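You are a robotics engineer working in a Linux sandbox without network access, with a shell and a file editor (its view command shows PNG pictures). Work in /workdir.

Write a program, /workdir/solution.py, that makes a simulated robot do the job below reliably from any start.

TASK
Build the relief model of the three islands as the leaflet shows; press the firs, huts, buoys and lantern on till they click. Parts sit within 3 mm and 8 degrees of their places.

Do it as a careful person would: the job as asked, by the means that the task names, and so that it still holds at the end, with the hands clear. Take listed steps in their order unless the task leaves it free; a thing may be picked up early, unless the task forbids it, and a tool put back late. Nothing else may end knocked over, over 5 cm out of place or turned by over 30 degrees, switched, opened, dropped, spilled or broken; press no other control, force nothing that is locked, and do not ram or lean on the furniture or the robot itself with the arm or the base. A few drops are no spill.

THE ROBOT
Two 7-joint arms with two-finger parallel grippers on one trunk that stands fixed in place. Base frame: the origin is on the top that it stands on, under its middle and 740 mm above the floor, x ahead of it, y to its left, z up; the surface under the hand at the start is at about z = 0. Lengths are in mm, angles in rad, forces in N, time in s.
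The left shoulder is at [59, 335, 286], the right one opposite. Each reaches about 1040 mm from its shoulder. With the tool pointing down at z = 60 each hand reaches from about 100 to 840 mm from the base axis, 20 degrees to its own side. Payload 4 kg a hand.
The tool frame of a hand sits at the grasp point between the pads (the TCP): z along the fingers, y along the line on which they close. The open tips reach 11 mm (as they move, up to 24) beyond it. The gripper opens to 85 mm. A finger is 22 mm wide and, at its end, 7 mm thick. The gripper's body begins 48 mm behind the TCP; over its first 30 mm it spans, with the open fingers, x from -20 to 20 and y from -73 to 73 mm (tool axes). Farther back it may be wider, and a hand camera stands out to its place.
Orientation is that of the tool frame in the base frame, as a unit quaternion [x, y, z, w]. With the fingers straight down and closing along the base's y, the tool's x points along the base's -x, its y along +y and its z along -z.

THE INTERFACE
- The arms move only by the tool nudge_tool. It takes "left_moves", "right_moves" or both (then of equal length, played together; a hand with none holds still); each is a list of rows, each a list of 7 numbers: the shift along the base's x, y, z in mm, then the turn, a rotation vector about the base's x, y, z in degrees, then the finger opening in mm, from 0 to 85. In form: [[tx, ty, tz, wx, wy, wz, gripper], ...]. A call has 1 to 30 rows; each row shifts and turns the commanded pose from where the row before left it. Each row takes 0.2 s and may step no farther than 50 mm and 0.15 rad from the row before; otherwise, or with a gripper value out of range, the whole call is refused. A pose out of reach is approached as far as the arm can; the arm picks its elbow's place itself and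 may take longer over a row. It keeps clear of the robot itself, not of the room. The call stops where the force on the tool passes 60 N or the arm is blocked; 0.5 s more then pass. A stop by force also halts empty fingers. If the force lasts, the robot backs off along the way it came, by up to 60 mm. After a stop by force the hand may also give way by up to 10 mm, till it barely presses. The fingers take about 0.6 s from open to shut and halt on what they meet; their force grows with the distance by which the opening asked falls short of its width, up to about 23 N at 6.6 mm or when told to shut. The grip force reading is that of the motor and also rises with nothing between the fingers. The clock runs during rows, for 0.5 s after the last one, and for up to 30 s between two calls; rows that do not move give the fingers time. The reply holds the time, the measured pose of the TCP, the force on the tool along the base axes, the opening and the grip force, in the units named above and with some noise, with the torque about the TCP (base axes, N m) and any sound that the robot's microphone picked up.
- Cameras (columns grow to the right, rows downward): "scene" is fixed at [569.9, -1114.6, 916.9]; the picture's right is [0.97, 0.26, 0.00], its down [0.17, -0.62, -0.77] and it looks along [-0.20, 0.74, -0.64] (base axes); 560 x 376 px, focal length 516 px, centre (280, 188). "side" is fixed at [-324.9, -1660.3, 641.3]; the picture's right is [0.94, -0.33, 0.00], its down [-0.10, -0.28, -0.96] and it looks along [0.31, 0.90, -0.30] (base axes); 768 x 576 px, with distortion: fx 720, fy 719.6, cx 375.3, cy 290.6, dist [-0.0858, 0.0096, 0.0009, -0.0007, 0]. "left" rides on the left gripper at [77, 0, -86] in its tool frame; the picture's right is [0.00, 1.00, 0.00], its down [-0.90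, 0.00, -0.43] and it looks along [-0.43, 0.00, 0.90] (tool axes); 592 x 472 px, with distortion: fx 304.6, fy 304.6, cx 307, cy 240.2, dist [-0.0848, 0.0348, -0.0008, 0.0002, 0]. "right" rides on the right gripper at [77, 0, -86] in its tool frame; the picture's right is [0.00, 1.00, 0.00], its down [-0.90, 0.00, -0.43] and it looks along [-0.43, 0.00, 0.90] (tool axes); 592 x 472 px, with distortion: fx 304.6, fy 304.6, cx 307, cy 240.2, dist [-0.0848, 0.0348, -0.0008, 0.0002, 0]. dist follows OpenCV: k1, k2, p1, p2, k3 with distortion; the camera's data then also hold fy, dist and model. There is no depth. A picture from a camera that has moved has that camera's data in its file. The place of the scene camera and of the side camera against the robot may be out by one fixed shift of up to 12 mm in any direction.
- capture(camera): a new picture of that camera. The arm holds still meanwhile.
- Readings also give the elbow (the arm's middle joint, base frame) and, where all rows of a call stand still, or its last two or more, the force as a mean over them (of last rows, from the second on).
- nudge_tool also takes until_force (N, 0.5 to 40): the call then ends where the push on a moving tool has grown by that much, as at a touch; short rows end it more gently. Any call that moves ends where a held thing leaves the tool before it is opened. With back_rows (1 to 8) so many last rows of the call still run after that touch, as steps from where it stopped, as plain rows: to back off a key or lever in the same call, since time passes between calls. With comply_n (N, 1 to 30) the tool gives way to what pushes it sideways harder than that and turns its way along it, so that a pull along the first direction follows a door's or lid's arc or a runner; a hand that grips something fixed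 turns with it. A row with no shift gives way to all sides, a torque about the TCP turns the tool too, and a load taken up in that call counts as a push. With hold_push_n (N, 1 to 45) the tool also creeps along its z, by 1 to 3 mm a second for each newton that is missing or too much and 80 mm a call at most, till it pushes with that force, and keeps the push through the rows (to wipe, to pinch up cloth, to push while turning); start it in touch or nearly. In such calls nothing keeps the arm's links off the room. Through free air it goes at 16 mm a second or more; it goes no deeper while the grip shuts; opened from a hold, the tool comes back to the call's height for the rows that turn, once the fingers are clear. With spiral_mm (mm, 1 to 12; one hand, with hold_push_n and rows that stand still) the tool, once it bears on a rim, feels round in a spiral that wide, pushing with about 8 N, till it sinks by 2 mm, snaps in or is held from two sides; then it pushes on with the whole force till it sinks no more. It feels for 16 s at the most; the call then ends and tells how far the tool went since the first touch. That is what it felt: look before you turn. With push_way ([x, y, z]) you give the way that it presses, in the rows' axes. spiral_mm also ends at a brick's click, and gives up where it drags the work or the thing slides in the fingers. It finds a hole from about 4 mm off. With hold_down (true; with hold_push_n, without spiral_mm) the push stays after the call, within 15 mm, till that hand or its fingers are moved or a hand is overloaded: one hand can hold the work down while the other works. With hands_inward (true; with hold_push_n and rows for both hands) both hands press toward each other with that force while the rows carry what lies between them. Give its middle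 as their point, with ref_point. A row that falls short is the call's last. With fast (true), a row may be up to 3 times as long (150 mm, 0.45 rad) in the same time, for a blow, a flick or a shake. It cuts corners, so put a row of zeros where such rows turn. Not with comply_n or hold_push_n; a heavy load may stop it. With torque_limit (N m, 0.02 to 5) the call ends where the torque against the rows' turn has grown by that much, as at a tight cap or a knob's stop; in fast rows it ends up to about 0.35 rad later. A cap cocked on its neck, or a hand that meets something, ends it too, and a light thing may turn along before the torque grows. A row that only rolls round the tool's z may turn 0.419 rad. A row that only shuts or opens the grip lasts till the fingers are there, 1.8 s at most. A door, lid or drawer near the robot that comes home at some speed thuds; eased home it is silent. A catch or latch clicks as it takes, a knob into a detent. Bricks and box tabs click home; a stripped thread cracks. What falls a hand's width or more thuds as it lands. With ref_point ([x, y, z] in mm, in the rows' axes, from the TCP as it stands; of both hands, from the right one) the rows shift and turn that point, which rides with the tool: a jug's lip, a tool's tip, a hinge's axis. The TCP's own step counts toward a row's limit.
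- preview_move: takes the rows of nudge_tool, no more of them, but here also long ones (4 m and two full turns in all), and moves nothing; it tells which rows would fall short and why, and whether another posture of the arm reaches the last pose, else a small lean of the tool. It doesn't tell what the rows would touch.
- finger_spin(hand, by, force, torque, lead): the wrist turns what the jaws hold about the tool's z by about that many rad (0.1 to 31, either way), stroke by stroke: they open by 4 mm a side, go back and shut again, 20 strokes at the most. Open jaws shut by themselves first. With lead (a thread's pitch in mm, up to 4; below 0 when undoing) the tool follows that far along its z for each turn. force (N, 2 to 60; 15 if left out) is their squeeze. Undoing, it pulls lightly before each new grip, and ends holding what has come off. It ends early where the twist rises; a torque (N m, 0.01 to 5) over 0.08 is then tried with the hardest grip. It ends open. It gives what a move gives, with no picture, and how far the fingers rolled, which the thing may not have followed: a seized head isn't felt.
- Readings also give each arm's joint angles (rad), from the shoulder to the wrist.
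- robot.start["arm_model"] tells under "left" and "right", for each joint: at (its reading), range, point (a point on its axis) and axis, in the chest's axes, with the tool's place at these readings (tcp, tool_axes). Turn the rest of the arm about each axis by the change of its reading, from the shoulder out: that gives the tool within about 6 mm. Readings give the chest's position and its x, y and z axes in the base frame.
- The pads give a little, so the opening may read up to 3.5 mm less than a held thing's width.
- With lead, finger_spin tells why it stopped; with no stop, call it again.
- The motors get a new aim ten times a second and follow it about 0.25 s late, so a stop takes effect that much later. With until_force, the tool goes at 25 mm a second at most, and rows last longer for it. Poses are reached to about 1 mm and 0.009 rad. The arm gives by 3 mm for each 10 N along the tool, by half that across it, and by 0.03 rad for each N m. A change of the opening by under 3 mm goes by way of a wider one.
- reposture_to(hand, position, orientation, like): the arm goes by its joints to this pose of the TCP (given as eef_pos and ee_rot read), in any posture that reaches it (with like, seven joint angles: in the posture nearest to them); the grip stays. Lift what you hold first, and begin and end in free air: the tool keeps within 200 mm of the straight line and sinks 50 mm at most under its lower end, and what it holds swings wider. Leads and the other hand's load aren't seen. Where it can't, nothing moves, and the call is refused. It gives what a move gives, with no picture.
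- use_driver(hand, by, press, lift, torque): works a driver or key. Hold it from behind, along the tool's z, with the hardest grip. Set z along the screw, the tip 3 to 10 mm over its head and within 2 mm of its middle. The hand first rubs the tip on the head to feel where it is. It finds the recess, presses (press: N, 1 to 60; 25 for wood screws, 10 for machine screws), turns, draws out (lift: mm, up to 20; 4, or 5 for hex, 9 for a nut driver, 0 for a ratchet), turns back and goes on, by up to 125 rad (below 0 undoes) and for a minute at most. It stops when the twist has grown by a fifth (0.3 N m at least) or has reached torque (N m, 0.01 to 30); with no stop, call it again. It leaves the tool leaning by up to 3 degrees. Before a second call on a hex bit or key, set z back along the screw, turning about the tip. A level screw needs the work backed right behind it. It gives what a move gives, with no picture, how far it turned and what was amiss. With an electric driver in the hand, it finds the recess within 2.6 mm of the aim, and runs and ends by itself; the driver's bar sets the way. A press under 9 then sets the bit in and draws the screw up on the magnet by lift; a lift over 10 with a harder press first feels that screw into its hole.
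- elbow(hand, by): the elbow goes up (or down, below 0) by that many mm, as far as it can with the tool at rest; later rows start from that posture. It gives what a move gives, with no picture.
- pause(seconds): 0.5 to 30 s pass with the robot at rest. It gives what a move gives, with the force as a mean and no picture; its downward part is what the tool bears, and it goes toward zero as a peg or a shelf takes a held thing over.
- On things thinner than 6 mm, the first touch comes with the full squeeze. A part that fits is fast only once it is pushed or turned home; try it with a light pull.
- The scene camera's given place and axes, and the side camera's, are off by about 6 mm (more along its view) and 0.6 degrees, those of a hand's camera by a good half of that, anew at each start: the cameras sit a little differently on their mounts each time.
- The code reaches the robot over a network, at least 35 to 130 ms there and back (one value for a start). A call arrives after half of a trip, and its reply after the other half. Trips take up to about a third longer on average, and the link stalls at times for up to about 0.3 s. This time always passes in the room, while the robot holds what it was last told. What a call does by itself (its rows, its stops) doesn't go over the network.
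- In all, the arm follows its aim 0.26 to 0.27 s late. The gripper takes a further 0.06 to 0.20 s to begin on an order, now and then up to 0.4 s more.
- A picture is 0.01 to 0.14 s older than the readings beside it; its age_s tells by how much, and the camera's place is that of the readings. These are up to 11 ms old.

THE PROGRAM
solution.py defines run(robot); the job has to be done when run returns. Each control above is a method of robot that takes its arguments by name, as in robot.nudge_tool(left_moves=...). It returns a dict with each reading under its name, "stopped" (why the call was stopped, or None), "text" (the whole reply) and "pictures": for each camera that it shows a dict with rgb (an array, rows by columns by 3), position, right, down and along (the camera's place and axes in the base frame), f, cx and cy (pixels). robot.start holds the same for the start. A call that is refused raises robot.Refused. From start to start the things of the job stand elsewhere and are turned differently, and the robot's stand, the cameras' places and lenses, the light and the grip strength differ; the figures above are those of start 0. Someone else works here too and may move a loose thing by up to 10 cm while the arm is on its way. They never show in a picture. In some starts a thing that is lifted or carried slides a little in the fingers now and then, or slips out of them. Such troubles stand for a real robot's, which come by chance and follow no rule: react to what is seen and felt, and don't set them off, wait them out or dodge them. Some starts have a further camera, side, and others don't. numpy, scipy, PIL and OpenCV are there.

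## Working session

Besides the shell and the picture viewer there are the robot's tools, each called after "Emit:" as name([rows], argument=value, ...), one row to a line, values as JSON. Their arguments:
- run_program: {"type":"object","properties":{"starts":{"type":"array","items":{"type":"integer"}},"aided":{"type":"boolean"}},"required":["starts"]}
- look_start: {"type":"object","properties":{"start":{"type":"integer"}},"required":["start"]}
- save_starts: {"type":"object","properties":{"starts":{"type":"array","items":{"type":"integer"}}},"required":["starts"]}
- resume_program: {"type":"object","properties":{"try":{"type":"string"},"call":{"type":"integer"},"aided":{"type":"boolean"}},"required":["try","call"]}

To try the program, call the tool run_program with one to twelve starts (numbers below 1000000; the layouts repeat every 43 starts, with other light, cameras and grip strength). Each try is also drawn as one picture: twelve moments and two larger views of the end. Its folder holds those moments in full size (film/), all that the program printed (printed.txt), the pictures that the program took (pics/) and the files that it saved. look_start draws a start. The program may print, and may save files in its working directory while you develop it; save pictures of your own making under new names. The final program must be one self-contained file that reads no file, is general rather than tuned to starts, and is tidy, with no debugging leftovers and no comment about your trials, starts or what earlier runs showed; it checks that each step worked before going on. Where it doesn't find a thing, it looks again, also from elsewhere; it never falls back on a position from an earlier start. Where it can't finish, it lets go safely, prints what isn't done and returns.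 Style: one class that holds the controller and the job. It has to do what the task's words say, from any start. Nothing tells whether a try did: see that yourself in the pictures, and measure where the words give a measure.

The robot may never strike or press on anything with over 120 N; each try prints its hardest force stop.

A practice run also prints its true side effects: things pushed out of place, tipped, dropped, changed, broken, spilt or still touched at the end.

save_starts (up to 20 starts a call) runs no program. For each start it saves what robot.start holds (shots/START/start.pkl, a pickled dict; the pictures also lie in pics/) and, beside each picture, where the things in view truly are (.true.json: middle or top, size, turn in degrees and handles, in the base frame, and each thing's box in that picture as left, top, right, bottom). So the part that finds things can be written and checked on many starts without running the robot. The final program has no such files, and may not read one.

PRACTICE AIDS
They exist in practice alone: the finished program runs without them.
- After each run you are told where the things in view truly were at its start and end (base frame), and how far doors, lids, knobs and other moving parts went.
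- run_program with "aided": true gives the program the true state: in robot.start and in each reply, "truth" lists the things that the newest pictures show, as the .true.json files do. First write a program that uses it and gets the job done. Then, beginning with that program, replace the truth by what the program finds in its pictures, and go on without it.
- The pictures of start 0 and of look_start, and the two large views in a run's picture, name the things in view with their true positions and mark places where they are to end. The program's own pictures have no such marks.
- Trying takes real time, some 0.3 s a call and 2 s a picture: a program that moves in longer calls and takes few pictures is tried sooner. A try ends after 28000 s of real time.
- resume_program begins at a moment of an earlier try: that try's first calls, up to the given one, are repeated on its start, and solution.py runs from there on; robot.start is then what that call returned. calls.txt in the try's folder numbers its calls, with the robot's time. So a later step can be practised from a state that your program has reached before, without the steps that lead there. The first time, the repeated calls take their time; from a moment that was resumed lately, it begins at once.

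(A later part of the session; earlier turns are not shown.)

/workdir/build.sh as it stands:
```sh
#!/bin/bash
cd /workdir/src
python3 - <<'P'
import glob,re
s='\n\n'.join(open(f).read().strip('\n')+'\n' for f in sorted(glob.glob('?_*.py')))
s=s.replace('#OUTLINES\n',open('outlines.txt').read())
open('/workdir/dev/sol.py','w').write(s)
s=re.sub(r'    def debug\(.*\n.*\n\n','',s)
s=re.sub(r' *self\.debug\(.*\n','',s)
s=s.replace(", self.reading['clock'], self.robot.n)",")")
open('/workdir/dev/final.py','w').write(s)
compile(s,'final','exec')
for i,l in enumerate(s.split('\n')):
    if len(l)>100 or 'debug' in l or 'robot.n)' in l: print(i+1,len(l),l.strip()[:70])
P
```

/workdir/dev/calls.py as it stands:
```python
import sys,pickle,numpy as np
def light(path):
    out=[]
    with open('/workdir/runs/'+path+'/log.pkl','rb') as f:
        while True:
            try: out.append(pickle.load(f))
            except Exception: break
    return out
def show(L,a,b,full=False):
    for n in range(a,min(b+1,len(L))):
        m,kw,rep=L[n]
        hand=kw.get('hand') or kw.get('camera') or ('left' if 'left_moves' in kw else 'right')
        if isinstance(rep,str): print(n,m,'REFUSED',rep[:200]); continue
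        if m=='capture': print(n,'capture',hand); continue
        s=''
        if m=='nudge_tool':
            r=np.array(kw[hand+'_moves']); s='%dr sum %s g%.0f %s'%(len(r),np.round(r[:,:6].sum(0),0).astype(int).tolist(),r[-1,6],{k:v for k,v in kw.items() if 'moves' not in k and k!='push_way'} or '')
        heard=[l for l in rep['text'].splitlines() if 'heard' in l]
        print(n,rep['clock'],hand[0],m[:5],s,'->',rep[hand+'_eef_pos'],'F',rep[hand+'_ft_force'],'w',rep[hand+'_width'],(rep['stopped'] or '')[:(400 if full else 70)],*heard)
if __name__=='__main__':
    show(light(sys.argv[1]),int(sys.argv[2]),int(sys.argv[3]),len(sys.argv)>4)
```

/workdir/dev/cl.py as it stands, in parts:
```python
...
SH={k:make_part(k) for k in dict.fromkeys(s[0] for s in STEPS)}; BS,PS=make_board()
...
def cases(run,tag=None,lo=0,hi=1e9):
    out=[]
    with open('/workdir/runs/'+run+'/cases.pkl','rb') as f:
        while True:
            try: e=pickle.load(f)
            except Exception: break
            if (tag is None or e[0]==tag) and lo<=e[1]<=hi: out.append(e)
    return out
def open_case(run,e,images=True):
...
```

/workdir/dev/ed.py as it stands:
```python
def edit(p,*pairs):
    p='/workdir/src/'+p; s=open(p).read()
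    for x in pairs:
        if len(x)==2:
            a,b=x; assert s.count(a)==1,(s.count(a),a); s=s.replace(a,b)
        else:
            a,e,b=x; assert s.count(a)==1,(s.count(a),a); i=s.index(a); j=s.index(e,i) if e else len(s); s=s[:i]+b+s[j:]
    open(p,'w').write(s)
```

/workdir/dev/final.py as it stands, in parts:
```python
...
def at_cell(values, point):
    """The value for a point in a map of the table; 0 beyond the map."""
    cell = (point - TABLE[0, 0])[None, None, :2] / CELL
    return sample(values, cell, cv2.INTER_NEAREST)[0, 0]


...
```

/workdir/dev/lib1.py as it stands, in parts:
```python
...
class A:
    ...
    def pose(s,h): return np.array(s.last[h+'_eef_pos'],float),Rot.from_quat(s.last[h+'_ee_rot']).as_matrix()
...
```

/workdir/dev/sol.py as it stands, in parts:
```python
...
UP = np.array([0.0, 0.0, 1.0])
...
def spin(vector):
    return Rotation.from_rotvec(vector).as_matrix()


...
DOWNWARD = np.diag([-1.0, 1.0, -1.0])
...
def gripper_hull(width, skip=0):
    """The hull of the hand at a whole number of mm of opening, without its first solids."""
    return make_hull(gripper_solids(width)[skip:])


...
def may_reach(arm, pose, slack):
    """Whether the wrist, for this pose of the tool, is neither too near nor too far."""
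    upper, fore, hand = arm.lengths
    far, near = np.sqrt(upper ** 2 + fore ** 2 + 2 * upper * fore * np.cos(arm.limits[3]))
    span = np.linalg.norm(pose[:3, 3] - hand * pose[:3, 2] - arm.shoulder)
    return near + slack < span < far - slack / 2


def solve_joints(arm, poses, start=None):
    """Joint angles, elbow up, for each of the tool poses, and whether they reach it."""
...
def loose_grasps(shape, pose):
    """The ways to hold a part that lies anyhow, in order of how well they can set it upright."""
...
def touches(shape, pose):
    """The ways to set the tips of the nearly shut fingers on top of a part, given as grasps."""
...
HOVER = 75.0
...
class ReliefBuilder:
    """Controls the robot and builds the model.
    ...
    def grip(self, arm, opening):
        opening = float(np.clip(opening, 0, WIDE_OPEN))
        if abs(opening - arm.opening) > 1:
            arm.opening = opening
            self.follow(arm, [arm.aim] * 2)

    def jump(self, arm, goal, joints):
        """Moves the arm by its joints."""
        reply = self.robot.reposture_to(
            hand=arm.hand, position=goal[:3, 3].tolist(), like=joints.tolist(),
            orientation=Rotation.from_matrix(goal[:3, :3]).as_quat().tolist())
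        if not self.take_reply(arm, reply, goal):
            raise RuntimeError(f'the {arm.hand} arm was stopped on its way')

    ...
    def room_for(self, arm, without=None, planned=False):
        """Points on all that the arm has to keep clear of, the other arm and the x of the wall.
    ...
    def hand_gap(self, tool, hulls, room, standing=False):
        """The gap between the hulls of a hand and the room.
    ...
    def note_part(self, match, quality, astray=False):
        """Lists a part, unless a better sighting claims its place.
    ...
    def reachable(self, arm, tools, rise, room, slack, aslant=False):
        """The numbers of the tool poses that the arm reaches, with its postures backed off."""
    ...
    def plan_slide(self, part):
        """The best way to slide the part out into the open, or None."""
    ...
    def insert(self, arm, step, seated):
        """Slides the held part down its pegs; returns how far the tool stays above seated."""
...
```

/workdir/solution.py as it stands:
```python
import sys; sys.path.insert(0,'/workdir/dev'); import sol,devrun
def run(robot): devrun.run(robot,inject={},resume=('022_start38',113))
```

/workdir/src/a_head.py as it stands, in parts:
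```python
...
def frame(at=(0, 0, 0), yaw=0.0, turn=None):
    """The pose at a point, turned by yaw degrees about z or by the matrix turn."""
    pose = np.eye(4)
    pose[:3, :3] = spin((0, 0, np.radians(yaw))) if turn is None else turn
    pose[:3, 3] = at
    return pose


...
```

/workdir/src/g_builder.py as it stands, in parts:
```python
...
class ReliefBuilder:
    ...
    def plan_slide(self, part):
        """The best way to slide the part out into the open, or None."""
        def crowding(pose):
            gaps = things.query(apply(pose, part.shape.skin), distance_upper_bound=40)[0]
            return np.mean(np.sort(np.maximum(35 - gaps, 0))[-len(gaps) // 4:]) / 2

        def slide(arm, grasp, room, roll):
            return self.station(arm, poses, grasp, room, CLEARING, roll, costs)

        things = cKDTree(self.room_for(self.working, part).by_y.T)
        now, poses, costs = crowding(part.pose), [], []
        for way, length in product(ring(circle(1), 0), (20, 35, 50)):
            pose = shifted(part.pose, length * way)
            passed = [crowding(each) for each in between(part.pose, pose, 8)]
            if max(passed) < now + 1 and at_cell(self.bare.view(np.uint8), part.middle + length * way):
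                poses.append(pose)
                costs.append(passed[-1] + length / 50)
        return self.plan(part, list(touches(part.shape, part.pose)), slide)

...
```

View /workdir/view/a.png

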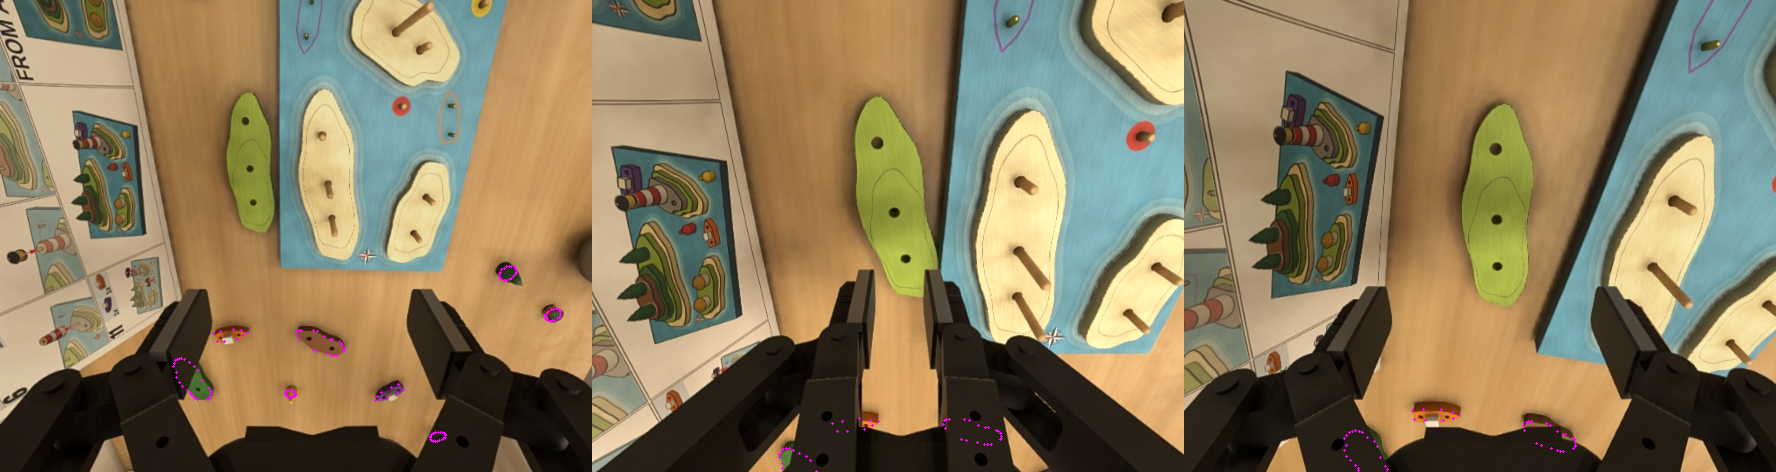

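```bash
cd /workdir/dev; python3 - <<'P'
from ed import edit
edit('g_builder.py',
("""            if max(passed) < now + 1 and at_cell(self.bare.view(np.uint8), part.middle + length * way):
""","""            on_table = at_cell(self.bare.view(np.uint8), part.middle + length * way)
            if on_table and max(passed) < now + 1:
"""))
P
cd ..; ./build.sh; cp dev/final.py solution.py; python3 -c "import solution"; wc solution.py
```

```text
  2312  13804 115178 solution.py
```

Emit:
run_program(starts=[1000,1001,1002,1003,1004,1005,1006,1007,1008,1009,1024,1027])

```text
start 1000: the program ran to its end; ended at 972 s after 439 calls; force stops 0; side effects: none; picture: runs/024_start1000/film.png
truly, at the start (base frame, mm): blue sea board middle [246.0, 63.0, 52.0], turned -132.0 degrees; long sand layer middle [206.0, -227.0, 6.0], turned 111.0 degrees; long meadow layer middle [459.0, 38.0, 6.0], turned -89.0 degrees; long forest layer middle [348.0, 272.0, 6.0], turned 180.0 degrees; long hilltop layer middle [404.0, 480.0, 6.0], turned -145.0 degrees; round sand layer middle [250.0, 486.0, 6.0], turned 113.0 degrees; round meadow layer middle [394.0, -155.0, 6.0], turned 0.0 degrees; round rock layer middle [443.0, -382.0, 6.0], turned -96.0 degrees; oval sand layer middle [482.0, 245.0, 6.0], turned -75.0 degrees; oval meadow layer middle [530.0, -257.0, 6.0], turned 159.0 degrees; lighthouse tower middle [487.0, -94.0, 22.0], turned -57.0 degrees; orange model boat middle [287.0, 372.0, 10.0], turned -118.0 degrees; purple model boat middle [169.0, 297.0, 10.0], turned 156.0 degrees; model fir middle [396.0, -218.0, 19.0], turned 97.0 degrees; model fir middle [517.0, 428.0, 19.0], turned -104.0 degrees; model fir middle [317.0, -173.0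, 19.0], turned 54.0 degrees
truly, at the end (base frame, mm): blue sea board middle [248.0, 64.0, 52.0], turned -132.0 degrees; long sand layer middle [308.0, 61.0, 24.0], turned -122.0 degrees; long meadow layer middle [308.0, 60.0, 35.0], turned -122.0 degrees; long forest layer middle [317.0, 75.0, 46.0], turned -121.0 degrees; long hilltop layer middle [317.0, 76.0, 57.0], turned -121.0 degrees; round sand layer middle [180.0, 5.0, 24.0], turned -70.0 degrees; round meadow layer middle [181.0, 5.0, 35.0], turned -69.0 degrees; round rock layer middle [181.0, 4.0, 46.0], turned -69.0 degrees; oval sand layer middle [255.0, 147.0, 24.0], turned -139.0 degrees; oval meadow layer middle [255.0, 147.0, 35.0], turned -140.0 degrees; lighthouse tower middle [184.0, -4.0, 73.0], turned -79.0 degrees; orange model boat middle [180.0, 85.0, 28.0], turned -119.0 degrees; purple model boat middle [235.0, -57.0, 28.0], turned 41.0 degrees; model fir middle [308.0, 60.0, 82.0], turned 146.0 degrees; model fir middle [326.0, 91.0, 82.0], turned -45.0 degrees; model fir middle [283.0, 21.0, 59.0], turned 111.0 degrees
Setback: the round sand left the fingers.
The model is built.

start 1001: the program ran to its end; ended at 876 s after 432 calls; force stops 0; side effects: none; picture: runs/024_start1001/film.png
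truly, at the start (base frame, mm): blue sea board middle [333.0, -726.0, 52.0], turned -92.0 degrees; long sand layer middle [349.0, -980.0, 6.0], turned 179.0 degrees; long meadow layer middle [490.0, -715.0, 6.0], turned -86.0 degrees; long forest layer middle [153.0, -446.0, 6.0], turned -20.0 degrees; long hilltop layer middle [379.0, -292.0, 6.0], turned -41.0 degrees; round sand layer middle [83.0, -653.0, 6.0], turned 57.0 degrees; round meadow layer middle [208.0, -1117.0, 6.0], turned 130.0 degrees; round rock layer middle [542.0, -1013.0, 6.0], turned -43.0 degrees; oval sand layer middle [487.0, -555.0, 6.0], turned -89.0 degrees; oval meadow layer middle [378.0, -1160.0, 6.0], turned -76.0 degrees; lighthouse tower middle [44.0, -963.0, 22.0], turned 168.0 degrees; orange model boat middle [185.0, -326.0, 10.0], turned -121.0 degrees; purple model boat middle [352.0, -386.0, 10.0], turned -134.0 degrees; model fir middle [151.0, -829.0, 19.0], turned -59.0 degrees; model fir middle [374.0, -467.0, 19.0], turned 164.0 degrees; model fir middle [473.0, -1006.0, 19.0], turned 171.0 degrees
truly, at the end (base frame, mm): blue sea board middle [332.0, -725.0, 52.0], turned -92.0 degrees; long sand layer middle [381.0, -688.0, 24.0], turned -82.0 degrees; long meadow layer middle [381.0, -690.0, 35.0], turned -82.0 degrees; long forest layer middle [378.0, -672.0, 46.0], turned -82.0 degrees; long hilltop layer middle [378.0, -672.0, 57.0], turned -82.0 degrees; round sand layer middle [318.0, -812.0, 24.0], turned -30.0 degrees; round meadow layer middle [318.0, -813.0, 35.0], turned -30.0 degrees; round rock layer middle [319.0, -814.0, 46.0], turned -29.0 degrees; oval sand layer middle [284.0, -656.0, 24.0], turned -100.0 degrees; oval meadow layer middle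 [285.0, -656.0, 35.0], turned -100.0 degrees; lighthouse tower middle [327.0, -817.0, 73.0], turned -38.0 degrees; orange model boat middle [266.0, -752.0, 28.0], turned -80.0 degrees; purple model boat middle [400.0, -825.0, 28.0], turned 80.0 degrees; model fir middle [387.0, -735.0, 59.0], turned 26.0 degrees; model fir middle [381.0, -689.0, 82.0], turned 149.0 degrees; model fir middle [375.0, -654.0, 82.0], turned -12.0 degrees
Setback: the tower cannot be put on with this grip.
The model is built.

start 1002: the program ran to its end; ended at 854 s after 406 calls; force stops 0; side effects: none; picture: runs/024_start1002/film.png
truly, at the start (base frame, mm): blue sea board middle [305.0, -110.0, 52.0], turned -87.0 degrees; long sand layer middle [185.0, -476.0, 6.0], turned -142.0 degrees; long meadow layer middle [457.0, -121.0, 6.0], turned -81.0 degrees; long forest layer middle [540.0, 196.0, 6.0], turned -114.0 degrees; long hilltop layer middle [254.0, 105.0, 6.0], turned 149.0 degrees; round sand layer middle [115.0, 141.0, 6.0], turned -17.0 degrees; round meadow layer middle [307.0, -322.0, 6.0], turned 172.0 degrees; round rock layer middle [505.0, -386.0, 6.0], turned -75.0 degrees; oval sand layer middle [461.0, 39.0, 6.0], turned -82.0 degrees; oval meadow layer middle [476.0, -277.0, 6.0], turned -109.0 degrees; lighthouse tower middle [337.0, -465.0, 22.0], turned -64.0 degrees; orange model boat middle [379.0, 327.0, 10.0], turned 39.0 degrees; purple model boat middle [162.0, -16.0, 10.0], turned 80.0 degrees; model fir middle [442.0, -487.0, 19.0], turned -73.0 degrees; model fir middle [265.0, 206.0, 19.0], turned 5.0 degrees; model fir middle [438.0, -378.0, 19.0], turned -94.0 degrees
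truly, at the end (base frame, mm): blue sea board middle [304.0, -110.0, 52.0], turned -88.0 degrees; long sand layer middle [350.0, -71.0, 24.0], turned -78.0 degrees; long meadow layer middle [350.0, -71.0, 35.0], turned -78.0 degrees; long forest layer middle [346.0, -54.0, 46.0], turned -78.0 degrees; long hilltop layer middle [346.0, -54.0, 57.0], turned -78.0 degrees; round sand layer middle [296.0, -199.0, 24.0], turned -26.0 degrees; round meadow layer middle [297.0, -199.0, 35.0], turned -24.0 degrees; round rock layer middle [298.0, -200.0, 46.0], turned -25.0 degrees; oval sand layer middle [251.0, -44.0, 24.0], turned -96.0 degrees; oval meadow layer middle [252.0, -46.0, 35.0], turned -96.0 degrees; lighthouse tower middle [306.0, -204.0, 73.0], turned 147.0 degrees; orange model boat middle [240.0, -142.0, 28.0], turned -76.0 degrees; purple model boat middle [379.0, -206.0, 28.0], turned 84.0 degrees; model fir middle [342.0, -36.0, 82.0], turned 62.0 degrees; model fir middle [350.0, -72.0, 82.0], turned 37.0 degrees; model fir middle [360.0, -116.0, 59.0], turned 11.0 degrees
Setback: the fir is not where it was seen.
The model is built.

start 1003: the program ran to its end; ended at 920 s after 439 calls; force stops 0; side effects: none; picture: runs/024_start1003/film.png
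truly, at the start (base frame, mm): blue sea board middle [326.0, -106.0, 52.0], turned -91.0 degrees; long sand layer middle [175.0, -321.0, 6.0], turned 89.0 degrees; long meadow layer middle [477.0, -183.0, 6.0], turned 89.0 degrees; long forest layer middle [417.0, 152.0, 6.0], turned -96.0 degrees; long hilltop layer middle [115.0, 116.0, 6.0], turned -148.0 degrees; round sand layer middle [242.0, 114.0, 6.0], turned -92.0 degrees; round meadow layer middle [289.0, -317.0, 6.0], turned -90.0 degrees; round rock layer middle [384.0, -363.0, 6.0], turned 167.0 degrees; oval sand layer middle [477.0, 26.0, 6.0], turned -90.0 degrees; oval meadow layer middle [525.0, -467.0, 6.0], turned 168.0 degrees; lighthouse tower middle [304.0, -419.0, 22.0], turned 34.0 degrees; orange model boat middle [343.0, 80.0, 10.0], turned 14.0 degrees; purple model boat middle [323.0, 199.0, 10.0], turned -145.0 degrees; model fir middle [132.0, -154.0, 19.0], turned -122.0 degrees; model fir middle [366.0, 138.0, 19.0], turned -168.0 degrees; model fir middle [504.0, -396.0, 19.0], turned -26.0 degrees
truly, at the end (base frame, mm): blue sea board middle [326.0, -106.0, 52.0], turned -91.0 degrees; long sand layer middle [373.0, -68.0, 24.0], turned -80.0 degrees; long meadow layer middle [374.0, -70.0, 35.0], turned -81.0 degrees; long forest layer middle [371.0, -53.0, 46.0], turned -81.0 degrees; long hilltop layer middle [371.0, -51.0, 57.0], turned -81.0 degrees; round sand layer middle [312.0, -194.0, 24.0], turned -29.0 degrees; round meadow layer middle [314.0, -194.0, 35.0], turned -28.0 degrees; round rock layer middle [314.0, -195.0, 46.0], turned -28.0 degrees; oval sand layer middle [277.0, -38.0, 24.0], turned -99.0 degrees; oval meadow layer middle [277.0, -38.0,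 35.0], turned -99.0 degrees; lighthouse tower middle [322.0, -199.0, 73.0], turned 98.0 degrees; orange model boat middle [260.0, -134.0, 28.0], turned -79.0 degrees; purple model boat middle [394.0, -205.0, 28.0], turned 81.0 degrees; model fir middle [381.0, -115.0, 59.0], turned -10.0 degrees; model fir middle [373.0, -70.0, 82.0], turned -44.0 degrees; model fir middle [368.0, -34.0, 82.0], turned 169.0 degrees
Setback: the oval meadow left the fingers.
The model is built.

start 1004: the program ran to its end; ended at 906 s after 428 calls; force stops 0; side effects: none; picture: runs/024_start1004/film.png
truly, at the start (base frame, mm): blue sea board middle [248.0, -449.0, 52.0], turned -90.0 degrees; long sand layer middle [221.0, -804.0, 6.0], turned -89.0 degrees; long meadow layer middle [407.0, -456.0, 6.0], turned -87.0 degrees; long forest layer middle [325.0, -186.0, 6.0], turned -177.0 degrees; long hilltop layer middle [204.0, -203.0, 6.0], turned 108.0 degrees; round sand layer middle [77.0, -551.0, 6.0], turned 108.0 degrees; round meadow layer middle [355.0, -655.0, 6.0], turned -101.0 degrees; round rock layer middle [203.0, -660.0, 6.0], turned -35.0 degrees; oval sand layer middle [401.0, -303.0, 6.0], turned -78.0 degrees; oval meadow layer middle [430.0, -618.0, 6.0], turned -89.0 degrees; lighthouse tower middle [281.0, -676.0, 22.0], turned -59.0 degrees; orange model boat middle [119.0, -232.0, 10.0], turned 29.0 degrees; purple model boat middle [454.0, -180.0, 10.0], turned -127.0 degrees; model fir middle [548.0, -711.0, 19.0], turned -34.0 degrees; model fir middle [88.0, -430.0, 19.0], turned 83.0 degrees; model fir middle [418.0, -806.0, 19.0], turned 137.0 degrees
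truly, at the end (base frame, mm): blue sea board middle [248.0, -450.0, 52.0], turned -90.0 degrees; long sand layer middle [296.0, -412.0, 24.0], turned -80.0 degrees; long meadow layer middle [295.0, -413.0, 35.0], turned -80.0 degrees; long forest layer middle [293.0, -396.0, 46.0], turned -80.0 degrees; long hilltop layer middle [293.0, -395.0, 57.0], turned -81.0 degrees; round sand layer middle [237.0, -538.0, 24.0], turned -28.0 degrees; round meadow layer middle [237.0, -538.0, 35.0], turned -28.0 degrees; round rock layer middle [238.0, -539.0, 46.0], turned -28.0 degrees; oval sand layer middle [199.0, -382.0, 24.0], turned -98.0 degrees; oval meadow layer middle [199.0, -383.0, 35.0], turned -98.0 degrees; lighthouse tower middle [246.0, -542.0, 73.0], turned 100.0 degrees; orange model boat middle [183.0, -478.0, 28.0], turned -78.0 degrees; purple model boat middle [318.0, -547.0, 28.0], turned 82.0 degrees; model fir middle [296.0, -413.0, 82.0], turned -41.0 degrees; model fir middle [303.0, -458.0, 59.0], turned -136.0 degrees; model fir middle [289.0, -377.0, 82.0], turned 140.0 degrees
Setback: it found no way there; nothing moved.
The model is built.

start 1005: the program ran to its end; ended at 855 s after 417 calls; force stops 0; side effects: none; picture: runs/024_start1005/film.png
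truly, at the start (base frame, mm): blue sea board middle [335.0, 11.0, 52.0], turned -90.0 degrees; long sand layer middle [179.0, -253.0, 6.0], turned -109.0 degrees; long meadow layer middle [488.0, 40.0, 6.0], turned -83.0 degrees; long forest layer middle [340.0, 200.0, 6.0], turned 178.0 degrees; long hilltop layer middle [404.0, 323.0, 6.0], turned -79.0 degrees; round sand layer middle [265.0, 335.0, 6.0], turned -38.0 degrees; round meadow layer middle [160.0, -10.0, 6.0], turned 19.0 degrees; round rock layer middle [390.0, -236.0, 6.0], turned -151.0 degrees; oval sand layer middle [476.0, 200.0, 6.0], turned -92.0 degrees; oval meadow layer middle [323.0, -332.0, 6.0], turned 125.0 degrees; lighthouse tower middle [412.0, -332.0, 22.0], turned 7.0 degrees; orange model boat middle [124.0, 121.0, 10.0], turned -177.0 degrees; purple model boat middle [198.0, 149.0, 10.0], turned -19.0 degrees; model fir middle [179.0, -105.0, 19.0], turned -74.0 degrees; model fir middle [543.0, 263.0, 19.0], turned 153.0 degrees; model fir middle [497.0, -165.0, 19.0], turned -94.0 degrees
truly, at the end (base frame, mm): blue sea board middle [335.0, 11.0, 52.0], turned -90.0 degrees; long sand layer middle [382.0, 49.0, 24.0], turned -80.0 degrees; long meadow layer middle [382.0, 48.0, 35.0], turned -80.0 degrees; long forest layer middle [379.0, 65.0, 46.0], turned -80.0 degrees; long hilltop layer middle [379.0, 66.0, 57.0], turned -80.0 degrees; round sand layer middle [324.0, -77.0, 24.0], turned -28.0 degrees; round meadow layer middle [325.0, -78.0, 35.0], turned -27.0 degrees; round rock layer middle [326.0, -78.0, 46.0], turned -27.0 degrees; oval sand layer middle [285.0, 78.0, 24.0], turned -98.0 degrees; oval meadow layer middle [285.0, 78.0, 35.0], turned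 -98.0 degrees; lighthouse tower middle [334.0, -82.0, 73.0], turned -162.0 degrees; orange model boat middle [270.0, -18.0, 28.0], turned -78.0 degrees; purple model boat middle [406.0, -86.0, 28.0], turned 83.0 degrees; model fir middle [390.0, 3.0, 59.0], turned -36.0 degrees; model fir middle [376.0, 84.0, 82.0], turned -59.0 degrees; model fir middle [382.0, 48.0, 82.0], turned -86.0 degrees
Setback: the yellow buoy is not where it was seen.
The model is built.

start 1006: the program ran to its end; ended at 1046 s after 463 calls; force stops 0; side effects: none; picture: runs/024_start1006/film.png
truly, at the start (base frame, mm): blue sea board middle [332.0, -220.0, 52.0], turned -90.0 degrees; long sand layer middle [187.0, -494.0, 6.0], turned -9.0 degrees; long meadow layer middle [482.0, -224.0, 6.0], turned -88.0 degrees; long forest layer middle [360.0, -10.0, 6.0], turned 76.0 degrees; long hilltop layer middle [234.0, 89.0, 6.0], turned -46.0 degrees; round sand layer middle [131.0, -5.0, 6.0], turned -171.0 degrees; round meadow layer middle [329.0, -439.0, 6.0], turned -92.0 degrees; round rock layer middle [456.0, -489.0, 6.0], turned -168.0 degrees; oval sand layer middle [473.0, -40.0, 6.0], turned -87.0 degrees; oval meadow layer middle [471.0, -376.0, 6.0], turned -102.0 degrees; lighthouse tower middle [262.0, -416.0, 22.0], turned 65.0 degrees; orange model boat middle [352.0, 137.0, 10.0], turned 175.0 degrees; purple model boat middle [87.0, 99.0, 10.0], turned -150.0 degrees; model fir middle [177.0, -610.0, 19.0], turned 30.0 degrees; model fir middle [191.0, 211.0, 19.0], turned 94.0 degrees; model fir middle [408.0, -595.0, 19.0], turned 174.0 degrees
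truly, at the end (base frame, mm): blue sea board middle [331.0, -220.0, 52.0], turned -90.0 degrees; long sand layer middle [378.0, -182.0, 24.0], turned -80.0 degrees; long meadow layer middle [378.0, -183.0, 35.0], turned -80.0 degrees; long forest layer middle [375.0, -166.0, 46.0], turned -80.0 degrees; long hilltop layer middle [375.0, -165.0, 57.0], turned -80.0 degrees; round sand layer middle [319.0, -308.0, 24.0], turned -28.0 degrees; round meadow layer middle [320.0, -309.0, 35.0], turned -27.0 degrees; round rock layer middle [321.0, -309.0, 46.0], turned -28.0 degrees; oval sand layer middle [281.0, -152.0, 24.0], turned -98.0 degrees; oval meadow layer middle [281.0, -153.0, 35.0], turned -98.0 degrees; lighthouse tower middle [329.0, -313.0, 73.0], turned -156.0 degrees; orange model boat middle [266.0, -249.0, 28.0], turned -78.0 degrees; purple model boat middle [402.0, -318.0, 28.0], turned 82.0 degrees; model fir middle [378.0, -183.0, 82.0], turned 148.0 degrees; model fir middle [372.0, -148.0, 82.0], turned 130.0 degrees; model fir middle [386.0, -228.0, 59.0], turned -108.0 degrees
Setback: the fingers did not close on the long forest.
The model is built.

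start 1007: the program ran to its end; ended at 1020 s after 477 calls; force stops 0; side effects: none; picture: runs/024_start1007/film.png
truly, at the start (base frame, mm): blue sea board middle [332.0, -620.0, 52.0], turned -90.0 degrees; long sand layer middle [108.0, -847.0, 6.0], turned -45.0 degrees; long meadow layer middle [476.0, -628.0, 6.0], turned -84.0 degrees; long forest layer middle [502.0, -299.0, 6.0], turned 64.0 degrees; long hilltop layer middle [390.0, -409.0, 6.0], turned 29.0 degrees; round sand layer middle [115.0, -441.0, 6.0], turned 165.0 degrees; round meadow layer middle [159.0, -597.0, 6.0], turned 33.0 degrees; round rock layer middle [439.0, -1001.0, 6.0], turned -47.0 degrees; oval sand layer middle [478.0, -455.0, 6.0], turned -93.0 degrees; oval meadow layer middle [402.0, -830.0, 6.0], turned -119.0 degrees; lighthouse tower middle [149.0, -699.0, 22.0], turned -16.0 degrees; orange model boat middle [188.0, -301.0, 10.0], turned -27.0 degrees; purple model boat middle [255.0, -369.0, 10.0], turned 117.0 degrees; model fir middle [260.0, -897.0, 19.0], turned 97.0 degrees; model fir middle [353.0, -272.0, 19.0], turned 14.0 degrees; model fir middle [374.0, -947.0, 19.0], turned 132.0 degrees
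truly, at the end (base frame, mm): blue sea board middle [332.0, -619.0, 52.0], turned -90.0 degrees; long sand layer middle [379.0, -582.0, 24.0], turned -80.0 degrees; long meadow layer middle [379.0, -583.0, 35.0], turned -81.0 degrees; long forest layer middle [376.0, -565.0, 46.0], turned -80.0 degrees; long hilltop layer middle [376.0, -564.0, 57.0], turned -80.0 degrees; round sand layer middle [319.0, -707.0, 24.0], turned -29.0 degrees; round meadow layer middle [320.0, -708.0, 35.0], turned -28.0 degrees; round rock layer middle [321.0, -708.0, 46.0], turned -28.0 degrees; oval sand layer middle [282.0, -551.0, 24.0], turned -98.0 degrees; oval meadow layer middle [283.0, -552.0, 35.0], turned -98.0 degrees; lighthouse tower middle [329.0, -712.0, 73.0], turned -170.0 degrees; orange model boat middle [266.0, -648.0, 28.0], turned -78.0 degrees; purple model boat middle [401.0, -718.0, 28.0], turned 82.0 degrees; model fir middle [387.0, -628.0, 59.0], turned 139.0 degrees; model fir middle [373.0, -547.0, 82.0], turned 101.0 degrees; model fir middle [379.0, -583.0, 82.0], turned 179.0 degrees
Setback: the board is not where it was.
Setback: the purple boat is not on its pegs.
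The model is built.

start 1008: the program ran to its end; ended at 943 s after 440 calls; force stops 0; side effects: none; picture: runs/024_start1008/film.png
truly, at the start (base frame, mm): blue sea board middle [258.0, -513.0, 52.0], turned -165.0 degrees; long sand layer middle [139.0, -845.0, 6.0], turned -173.0 degrees; long meadow layer middle [466.0, -570.0, 6.0], turned -98.0 degrees; long forest layer middle [322.0, -260.0, 6.0], turned -64.0 degrees; long hilltop layer middle [191.0, -277.0, 6.0], turned -165.0 degrees; round sand layer middle [66.0, -157.0, 6.0], turned -43.0 degrees; round meadow layer middle [228.0, -985.0, 6.0], turned 151.0 degrees; round rock layer middle [465.0, -755.0, 6.0], turned -54.0 degrees; oval sand layer middle [472.0, -370.0, 6.0], turned -101.0 degrees; oval meadow layer middle [478.0, -893.0, 6.0], turned 137.0 degrees; lighthouse tower middle [114.0, -747.0, 22.0], turned -42.0 degrees; orange model boat middle [629.0, -234.0, 10.0], turned 5.0 degrees; purple model boat middle [458.0, -125.0, 10.0], turned -71.0 degrees; model fir middle [207.0, -696.0, 19.0], turned 108.0 degrees; model fir middle [214.0, -348.0, 19.0], turned 177.0 degrees; model fir middle [377.0, -815.0, 19.0], turned -115.0 degrees
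truly, at the end (base frame, mm): blue sea board middle [258.0, -513.0, 52.0], turned -165.0 degrees; long sand layer middle [307.0, -549.0, 24.0], turned -155.0 degrees; long meadow layer middle [306.0, -549.0, 35.0], turned -155.0 degrees; long forest layer middle [321.0, -542.0, 46.0], turned -155.0 degrees; long hilltop layer middle [322.0, -541.0, 57.0], turned -155.0 degrees; round sand layer middle [170.0, -525.0, 24.0], turned -103.0 degrees; round meadow layer middle [169.0, -526.0, 35.0], turned -102.0 degrees; round rock layer middle [169.0, -527.0, 46.0], turned -102.0 degrees; oval sand layer middle [310.0, -447.0, 24.0], turned -173.0 degrees; oval meadow layer middle [310.0, -448.0, 35.0], turned -173.0 degrees; lighthouse tower middle [167.0, -535.0, 73.0], turned 20.0 degrees; orange model boat middle [212.0, -457.0, 28.0], turned -152.0 degrees; purple model boat middle [182.0, -606.0, 28.0], turned 7.0 degrees; model fir middle [264.0, -569.0, 59.0], turned 152.0 degrees; model fir middle [306.0, -549.0, 82.0], turned -31.0 degrees; model fir middle [338.0, -534.0, 82.0], turned -153.0 degrees
Setback: the fingers did not close on the long sand.
Setback: the left camera could not be calibrated.
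The model is built.

start 1009: the program ran to its end; ended at 766 s after 345 calls; force stops 0; side effects: none; picture: runs/024_start1009/film.png
truly, at the start (base frame, mm): blue sea board middle [343.0, -211.0, 52.0], turned -90.0 degrees; long sand layer middle [126.0, -466.0, 6.0], turned 14.0 degrees; long meadow layer middle [189.0, -152.0, 6.0], turned -91.0 degrees; long forest layer middle [308.0, 20.0, 6.0], turned -111.0 degrees; long hilltop layer middle [159.0, 102.0, 6.0], turned -176.0 degrees; round sand layer middle [155.0, 16.0, 6.0], turned -177.0 degrees; round meadow layer middle [415.0, -591.0, 6.0], turned 15.0 degrees; round rock layer middle [271.0, -493.0, 6.0], turned -125.0 degrees; oval sand layer middle [482.0, -59.0, 6.0], turned -91.0 degrees; oval meadow layer middle [485.0, -343.0, 6.0], turned -92.0 degrees; lighthouse tower middle [564.0, -532.0, 22.0], turned -91.0 degrees; orange model boat middle [411.0, 178.0, 10.0], turned -148.0 degrees; purple model boat middle [571.0, 43.0, 10.0], turned -69.0 degrees; model fir middle [203.0, -587.0, 19.0], turned 58.0 degrees; model fir middle [237.0, 89.0, 19.0], turned 176.0 degrees; model fir middle [521.0, -518.0, 19.0], turned 58.0 degrees
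truly, at the end (base frame, mm): blue sea board middle [340.0, -211.0, 52.0], turned -91.0 degrees; long sand layer middle [109.0, -385.0, 6.0], turned 20.0 degrees; long meadow layer middle [189.0, -152.0, 6.0], turned -91.0 degrees; long forest layer middle [308.0, 20.0, 6.0], turned -111.0 degrees; long hilltop layer middle [159.0, 102.0, 6.0], turned -176.0 degrees; round sand layer middle [327.0, -299.0, 24.0], turned -29.0 degrees; round meadow layer middle [328.0, -299.0, 35.0], turned -29.0 degrees; round rock layer middle [329.0, -299.0, 46.0], turned -28.0 degrees; oval sand layer middle [291.0, -142.0, 24.0], turned -99.0 degrees; oval meadow layer middle [291.0, -143.0, 35.0], turned -99.0 degrees; lighthouse tower middle [336.0, -304.0, 73.0], turned -95.0 degrees; orange model boat middle [274.0, -239.0, 28.0], turned -79.0 degrees; purple model boat middle [409.0, -310.0, 28.0], turned 81.0 degrees; model fir middle [203.0, -587.0, 19.0], turned 58.0 degrees; model fir middle [237.0, 89.0, 19.0], turned 176.0 degrees; model fir middle [521.0, -518.0, 19.0], turned 58.0 degrees
Setback: the fingers did not close on the long sand.
Setback: no hand can take the long sand.
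Setback: no hand can take the long sand.
Setback: no hand can take the long sand.
Not done: long sand, long meadow, long forest, long hilltop, fir, fir, fir.

start 1024: the program ran to its end; ended at 898 s after 427 calls; force stops 0; side effects: none; picture: runs/024_start1024/film.png
truly, at the start (base frame, mm): blue sea board middle [337.0, 70.0, 52.0], turned -89.0 degrees; long sand layer middle [240.0, -176.0, 6.0], turned -90.0 degrees; long meadow layer middle [479.0, 90.0, 6.0], turned -91.0 degrees; long forest layer middle [440.0, 409.0, 6.0], turned -7.0 degrees; long hilltop layer middle [265.0, 356.0, 6.0], turned 11.0 degrees; round sand layer middle [126.0, 179.0, 6.0], turned -159.0 degrees; round meadow layer middle [412.0, -211.0, 6.0], turned 92.0 degrees; round rock layer middle [158.0, -48.0, 6.0], turned 164.0 degrees; oval sand layer middle [487.0, 246.0, 6.0], turned -84.0 degrees; oval meadow layer middle [515.0, -76.0, 6.0], turned -89.0 degrees; lighthouse tower middle [132.0, -139.0, 22.0], turned -72.0 degrees; orange model boat middle [309.0, 467.0, 10.0], turned -68.0 degrees; purple model boat middle [416.0, 292.0, 10.0], turned 3.0 degrees; model fir middle [116.0, 84.0, 19.0], turned -11.0 degrees; model fir middle [463.0, 462.0, 19.0], turned 179.0 degrees; model fir middle [343.0, -210.0, 19.0], turned -51.0 degrees
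truly, at the end (base frame, mm): blue sea board middle [337.0, 70.0, 52.0], turned -88.0 degrees; long sand layer middle [383.0, 110.0, 24.0], turned -78.0 degrees; long meadow layer middle [383.0, 108.0, 35.0], turned -79.0 degrees; long forest layer middle [379.0, 125.0, 46.0], turned -78.0 degrees; long hilltop layer middle [379.0, 126.0, 57.0], turned -78.0 degrees; round sand layer middle [328.0, -19.0, 24.0], turned -27.0 degrees; round meadow layer middle [328.0, -19.0, 35.0], turned -26.0 degrees; round rock layer middle [329.0, -19.0, 46.0], turned -26.0 degrees; oval sand layer middle [285.0, 137.0, 24.0], turned -96.0 degrees; oval meadow layer middle [285.0, 135.0, 35.0], turned -97.0 degrees; lighthouse tower middle [337.0, -23.0, 73.0], turned 117.0 degrees; orange model boat middle [272.0, 39.0, 28.0], turned -76.0 degrees; purple model boat middle [410.0, -26.0, 28.0], turned 84.0 degrees; model fir middle [383.0, 108.0, 82.0], turned -148.0 degrees; model fir middle [376.0, 144.0, 82.0], turned 101.0 degrees; model fir middle [392.0, 63.0, 59.0], turned 65.0 degrees
Setback: the fingers did not close on the long forest.
The model is built.

start 1027: the program ran to its end; ended at 904 s after 414 calls; force stops 0; side effects: none; picture: runs/024_start1027/film.png
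truly, at the start (base frame, mm): blue sea board middle [320.0, -123.0, 52.0], turned -92.0 degrees; long sand layer middle [118.0, -116.0, 6.0], turned 117.0 degrees; long meadow layer middle [468.0, -122.0, 6.0], turned -96.0 degrees; long forest layer middle [559.0, 213.0, 6.0], turned -73.0 degrees; long hilltop layer middle [370.0, 136.0, 6.0], turned -30.0 degrees; round sand layer middle [172.0, 97.0, 6.0], turned 11.0 degrees; round meadow layer middle [219.0, -417.0, 6.0], turned -102.0 degrees; round rock layer middle [411.0, -426.0, 6.0], turned -13.0 degrees; oval sand layer middle [503.0, 33.0, 6.0], turned -90.0 degrees; oval meadow layer middle [489.0, -294.0, 6.0], turned -72.0 degrees; lighthouse tower middle [362.0, -359.0, 22.0], turned -149.0 degrees; orange model boat middle [489.0, 123.0, 10.0], turned -167.0 degrees; purple model boat middle [263.0, 241.0, 10.0], turned 39.0 degrees; model fir middle [366.0, -603.0, 19.0], turned 18.0 degrees; model fir middle [141.0, 27.0, 19.0], turned 63.0 degrees; model fir middle [283.0, -355.0, 19.0], turned -174.0 degrees
truly, at the end (base frame, mm): blue sea board middle [320.0, -123.0, 52.0], turned -92.0 degrees; long sand layer middle [368.0, -87.0, 24.0], turned -82.0 degrees; long meadow layer middle [368.0, -87.0, 35.0], turned -82.0 degrees; long forest layer middle [366.0, -71.0, 46.0], turned -82.0 degrees; long hilltop layer middle [365.0, -70.0, 57.0], turned -81.0 degrees; round sand layer middle [305.0, -210.0, 24.0], turned -30.0 degrees; round meadow layer middle [306.0, -212.0, 35.0], turned -29.0 degrees; round rock layer middle [307.0, -212.0, 46.0], turned -29.0 degrees; oval sand layer middle [272.0, -54.0, 24.0], turned -100.0 degrees; oval meadow layer middle [272.0, -55.0,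 35.0], turned -100.0 degrees; lighthouse tower middle [315.0, -217.0, 73.0], turned 54.0 degrees; orange model boat middle [254.0, -150.0, 28.0], turned -80.0 degrees; purple model boat middle [387.0, -223.0, 28.0], turned 81.0 degrees; model fir middle [363.0, -52.0, 82.0], turned 179.0 degrees; model fir middle [368.0, -88.0, 82.0], turned 105.0 degrees; model fir middle [375.0, -133.0, 59.0], turned -71.0 degrees
The model is built.
```

```bash
cd /workdir; ls runs/024_start1009 runs/024_start1009/pics | head -70; sed -n 25,50p runs/024_start1009/calls.txt
```

```text
runs/024_start1009:
calls.txt
film
film.png
pics
printed.txt
solution.py

runs/024_start1009/pics:
000_left.json
000_left.png
000_right.json
000_right.png
000_scene.json
000_scene.png
000_side.json
000_side.png
007_right.json
007_right.png
010_right.json
010_right.png
013_right.json
013_right.png
016_right.json
016_right.png
020_right.json
020_right.png
023_right.json
023_right.png
025_right.json
025_right.png
028_right.json
028_right.png
030_right.json
030_right.png
033_right.json
033_right.png
038_right.json
038_right.png
050_right.json
050_right.png
053_right.json
053_right.png
056_right.json
056_right.png
062_right.json
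062_right.png
069_right.json
069_right.png
079_right.json
079_right.png
089_left.json
089_left.png
091_left.json
091_left.png
094_left.json
094_left.png
096_left.json
096_left.png
100_left.json
100_left.png
108_left.json
108_left.png
124_left.json
124_left.png
136_right.json
136_right.png
143_right.json
143_right.png
152_right.json
25 69.5 s nudge_tool
26 72.2 s reposture_to
27 74.9 s reposture_to
28 75.1 s capture
29 76.9 s reposture_to
30 79.3 s nudge_tool
31 81.0 s nudge_tool
32 82.6 s nudge_tool
33 83.7 s nudge_tool
34 88.5 s nudge_tool
35 89.8 s nudge_tool
36 93.6 s reposture_to
37 93.7 s capture
38 102.0 s reposture_to
39 102.1 s capture
40 108.2 s reposture_to
41 108.3 s capture
42 114.7 s nudge_tool
43 120.0 s reposture_to
44 125.3 s reposture_to
45 125.4 s capture
46 126.9 s reposture_to
47 129.4 s nudge_tool
48 131.4 s nudge_tool
49 133.8 s nudge_tool
50 137.9 s nudge_tool
```

View /workdir/runs/024_start1009/film.png

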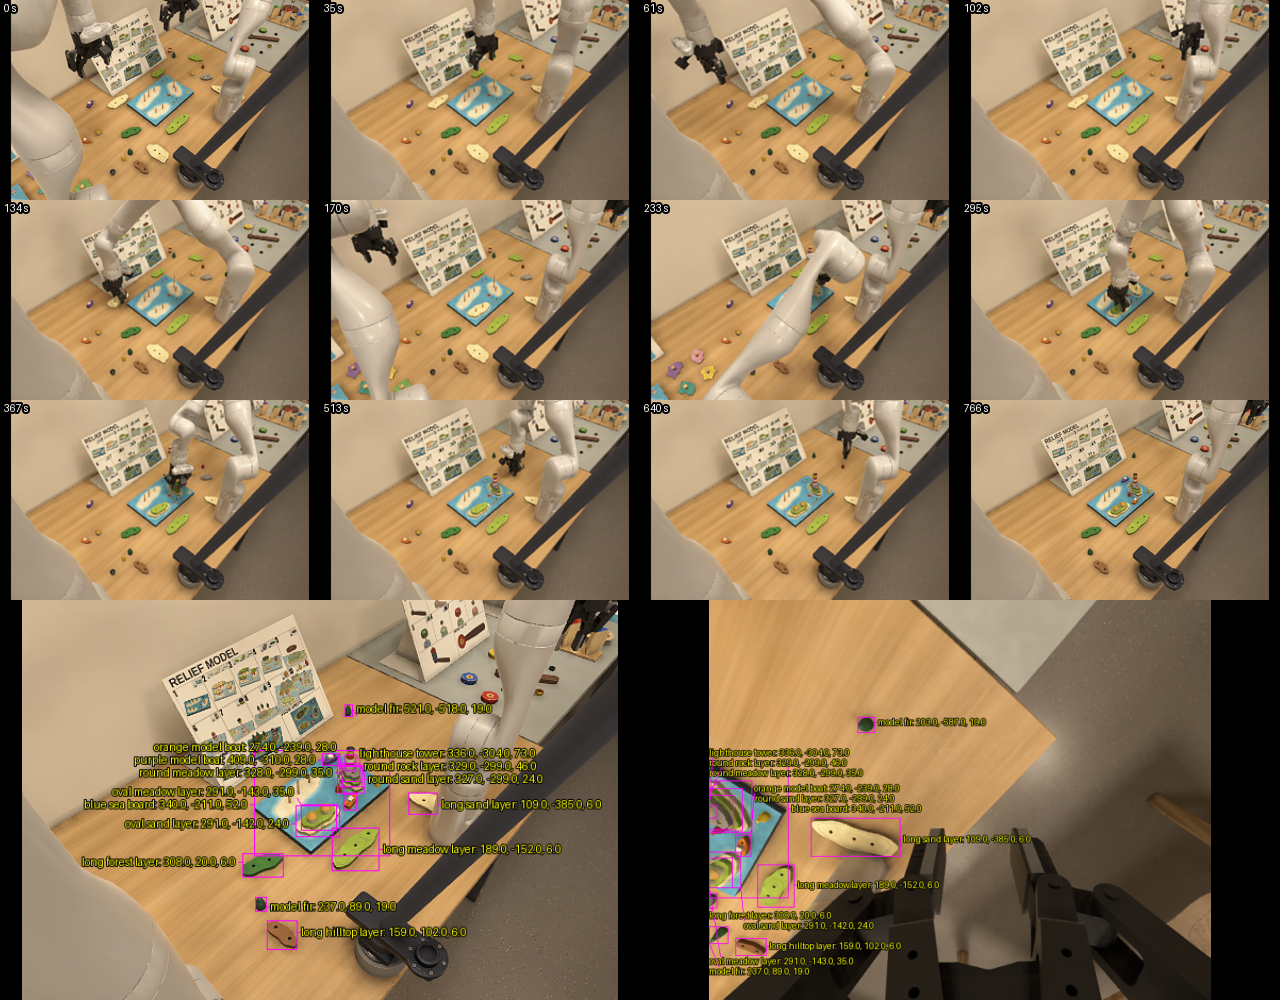

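```bash
cd /workdir/dev; cat > x3.py <<'E'
from cl import *
run='020_start20'
b,d=open_case(run,cases(run,'choose')[0])
for a in b.arms: print(a.hand,a.base,a.lengths,a.limits[3],a.calibrated)
def place(b,kind,xy,yaw):
    sh=SH[kind]; b.parts=[p for p in b.parts if p.kind!=kind]
    b.note_part(Record(shape=sh,pose=frame((*xy,0),yaw)@frame(-sh.middle*(1,1,0))),0.99); return b.parts[-1]
if __name__=='__main__':
    p=place(b,'long sand',(109,-385),20)
    arm=b.arms[0]; room=b.room_for(arm,p,planned=True)
    for name,gs in (('up',b.grasps[p.kind]),('loose',loose_grasps(p.shape,p.pose)),('touch',list(touches(p.shape,p.pose)))):
        tools=[p.pose@g.pose for g in gs]
        r=b.reachable(arm,tools,HOVER,room,3)
        gaps=np.array([b.hand_gap(t,[gripper_hull(round(g.width+9))],room,True) for t,g in zip(tools,gs)])
        print(name,len(gs),'may',sum(may_reach(arm,t,6) for t in tools),'reach',len(r),'gap ok',(gaps>3).sum(),'both',sum(gaps[k]>3 for k,_ in r), 'maxx',max(t[0,3] for t in tools))
        for k,_ in r[:60]:
            if gaps[k]>-10: print('   ',tools[k][:3,3].round(),tools[k][:3,2].round(2),round(gaps[k],1))
    print(b.plan_slide(p))
E
python3 x3.py; grep -l preview_move *.py
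```

```text
right [  60.1 -330.3    0. ] [420.86 314.42 309.5 ] [0.23 2.5 ] True
left [ 60.1 329.7   0. ] [420.82 314.43 309.5 ] [0.23 2.5 ] False
up 208 may 10 reach 5 gap ok 0 both 0 maxx 136.34996077211963
    [ 115. -382.   24.] [-0.67 -0.22 -0.71] -5.2
    [ 121. -380.   24.] [-0.69 -0.17 -0.71] -4.9
    [ 127. -379.   24.] [-0.69 -0.17 -0.71] -5.0
    [ 132. -377.   24.] [-0.69 -0.17 -0.71] -6.2
loose 833 may 95 reach 21 gap ok 27 both 0 maxx 176.88485391566786
    [ 112. -382.   24.] [-0.66 -0.24 -0.71] -8.0
    [ 126. -378.   24.] [-0.66 -0.24 -0.71] -5.8
    [ 113. -382.   25.] [-0.66 -0.24 -0.71] -8.0
    [ 127. -378.   25.] [-0.66 -0.24 -0.71] -5.8
    [ 114. -382.   26.] [-0.66 -0.24 -0.71] -6.6
    [ 128. -377.   26.] [-0.66 -0.24 -0.71] -5.0
    [ 115. -381.   27.] [-0.66 -0.24 -0.71] -5.2
    [ 116. -381.   28.] [-0.66 -0.24 -0.71] -4.4
    [ 129. -377.   27.] [-0.66 -0.24 -0.71] -4.7
    [  51. -409.   25.] [ 0.66  0.24 -0.71] -8.1
    [ 127. -380.   24.] [-0.7  -0.06 -0.71] 0.0
    [ 128. -380.   25.] [-0.7  -0.06 -0.71] -0.2
    [  50. -409.   26.] [ 0.66  0.24 -0.71] -8.1
    [  49. -410.   27.] [ 0.66  0.24 -0.71] -8.1
    [  48. -410.   28.] [ 0.66  0.24 -0.71] -8.1
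    [ 129. -380.   26.] [-0.7  -0.06 -0.71] -0.2
    [ 132. -379.   28.] [-0.7  -0.06 -0.71] -0.7
    [ 141. -378.   24.] [-0.7  -0.06 -0.71] -2.1
    [ 142. -378.   25.] [-0.7  -0.06 -0.71] -2.0
    [ 146. -377.   29.] [-0.7  -0.06 -0.71] -2.4
    [  53. -412.   24.] [ 0.58  0.41 -0.71] -7.9
touch 60 may 0 reach 0 gap ok 2 both 0 maxx 113.284225136965
None
```

```bash
cd /workdir; cp solution.py dev/final_024.py; cat > solution.py <<'E'
import sys; sys.path.insert(0,'/workdir/dev')
from sol import *
def run(robot):
    b=ReliefBuilder(robot); arm=b.arms[0]
    b.grip(arm,6)
    for az,lean,yaw in ((-45,45,0),(-45,45,180),(-45,45,90),(-45,60,0)):
        out=frame(yaw=az)[:3,0]
        turn=frame(yaw=az)[:3,:3]@spin((0,np.radians(lean),0))@frame(yaw=yaw)[:3,:3]@DOWNWARD
        g=frame(arm.base+200*out+110*UP,turn=turn)
        j,ok=solve_joints(arm,[g])
        try:
            b.jump(arm,g,j[0])
            r=robot.preview_move(right_moves=[[*(-6*out),0,0,0,6]]*28)
            print(az,lean,yaw,g[:3,2].round(2),r['text'][:420])
        except Exception as e: print(az,lean,yaw,e)
E
```

```text
(no output)
```

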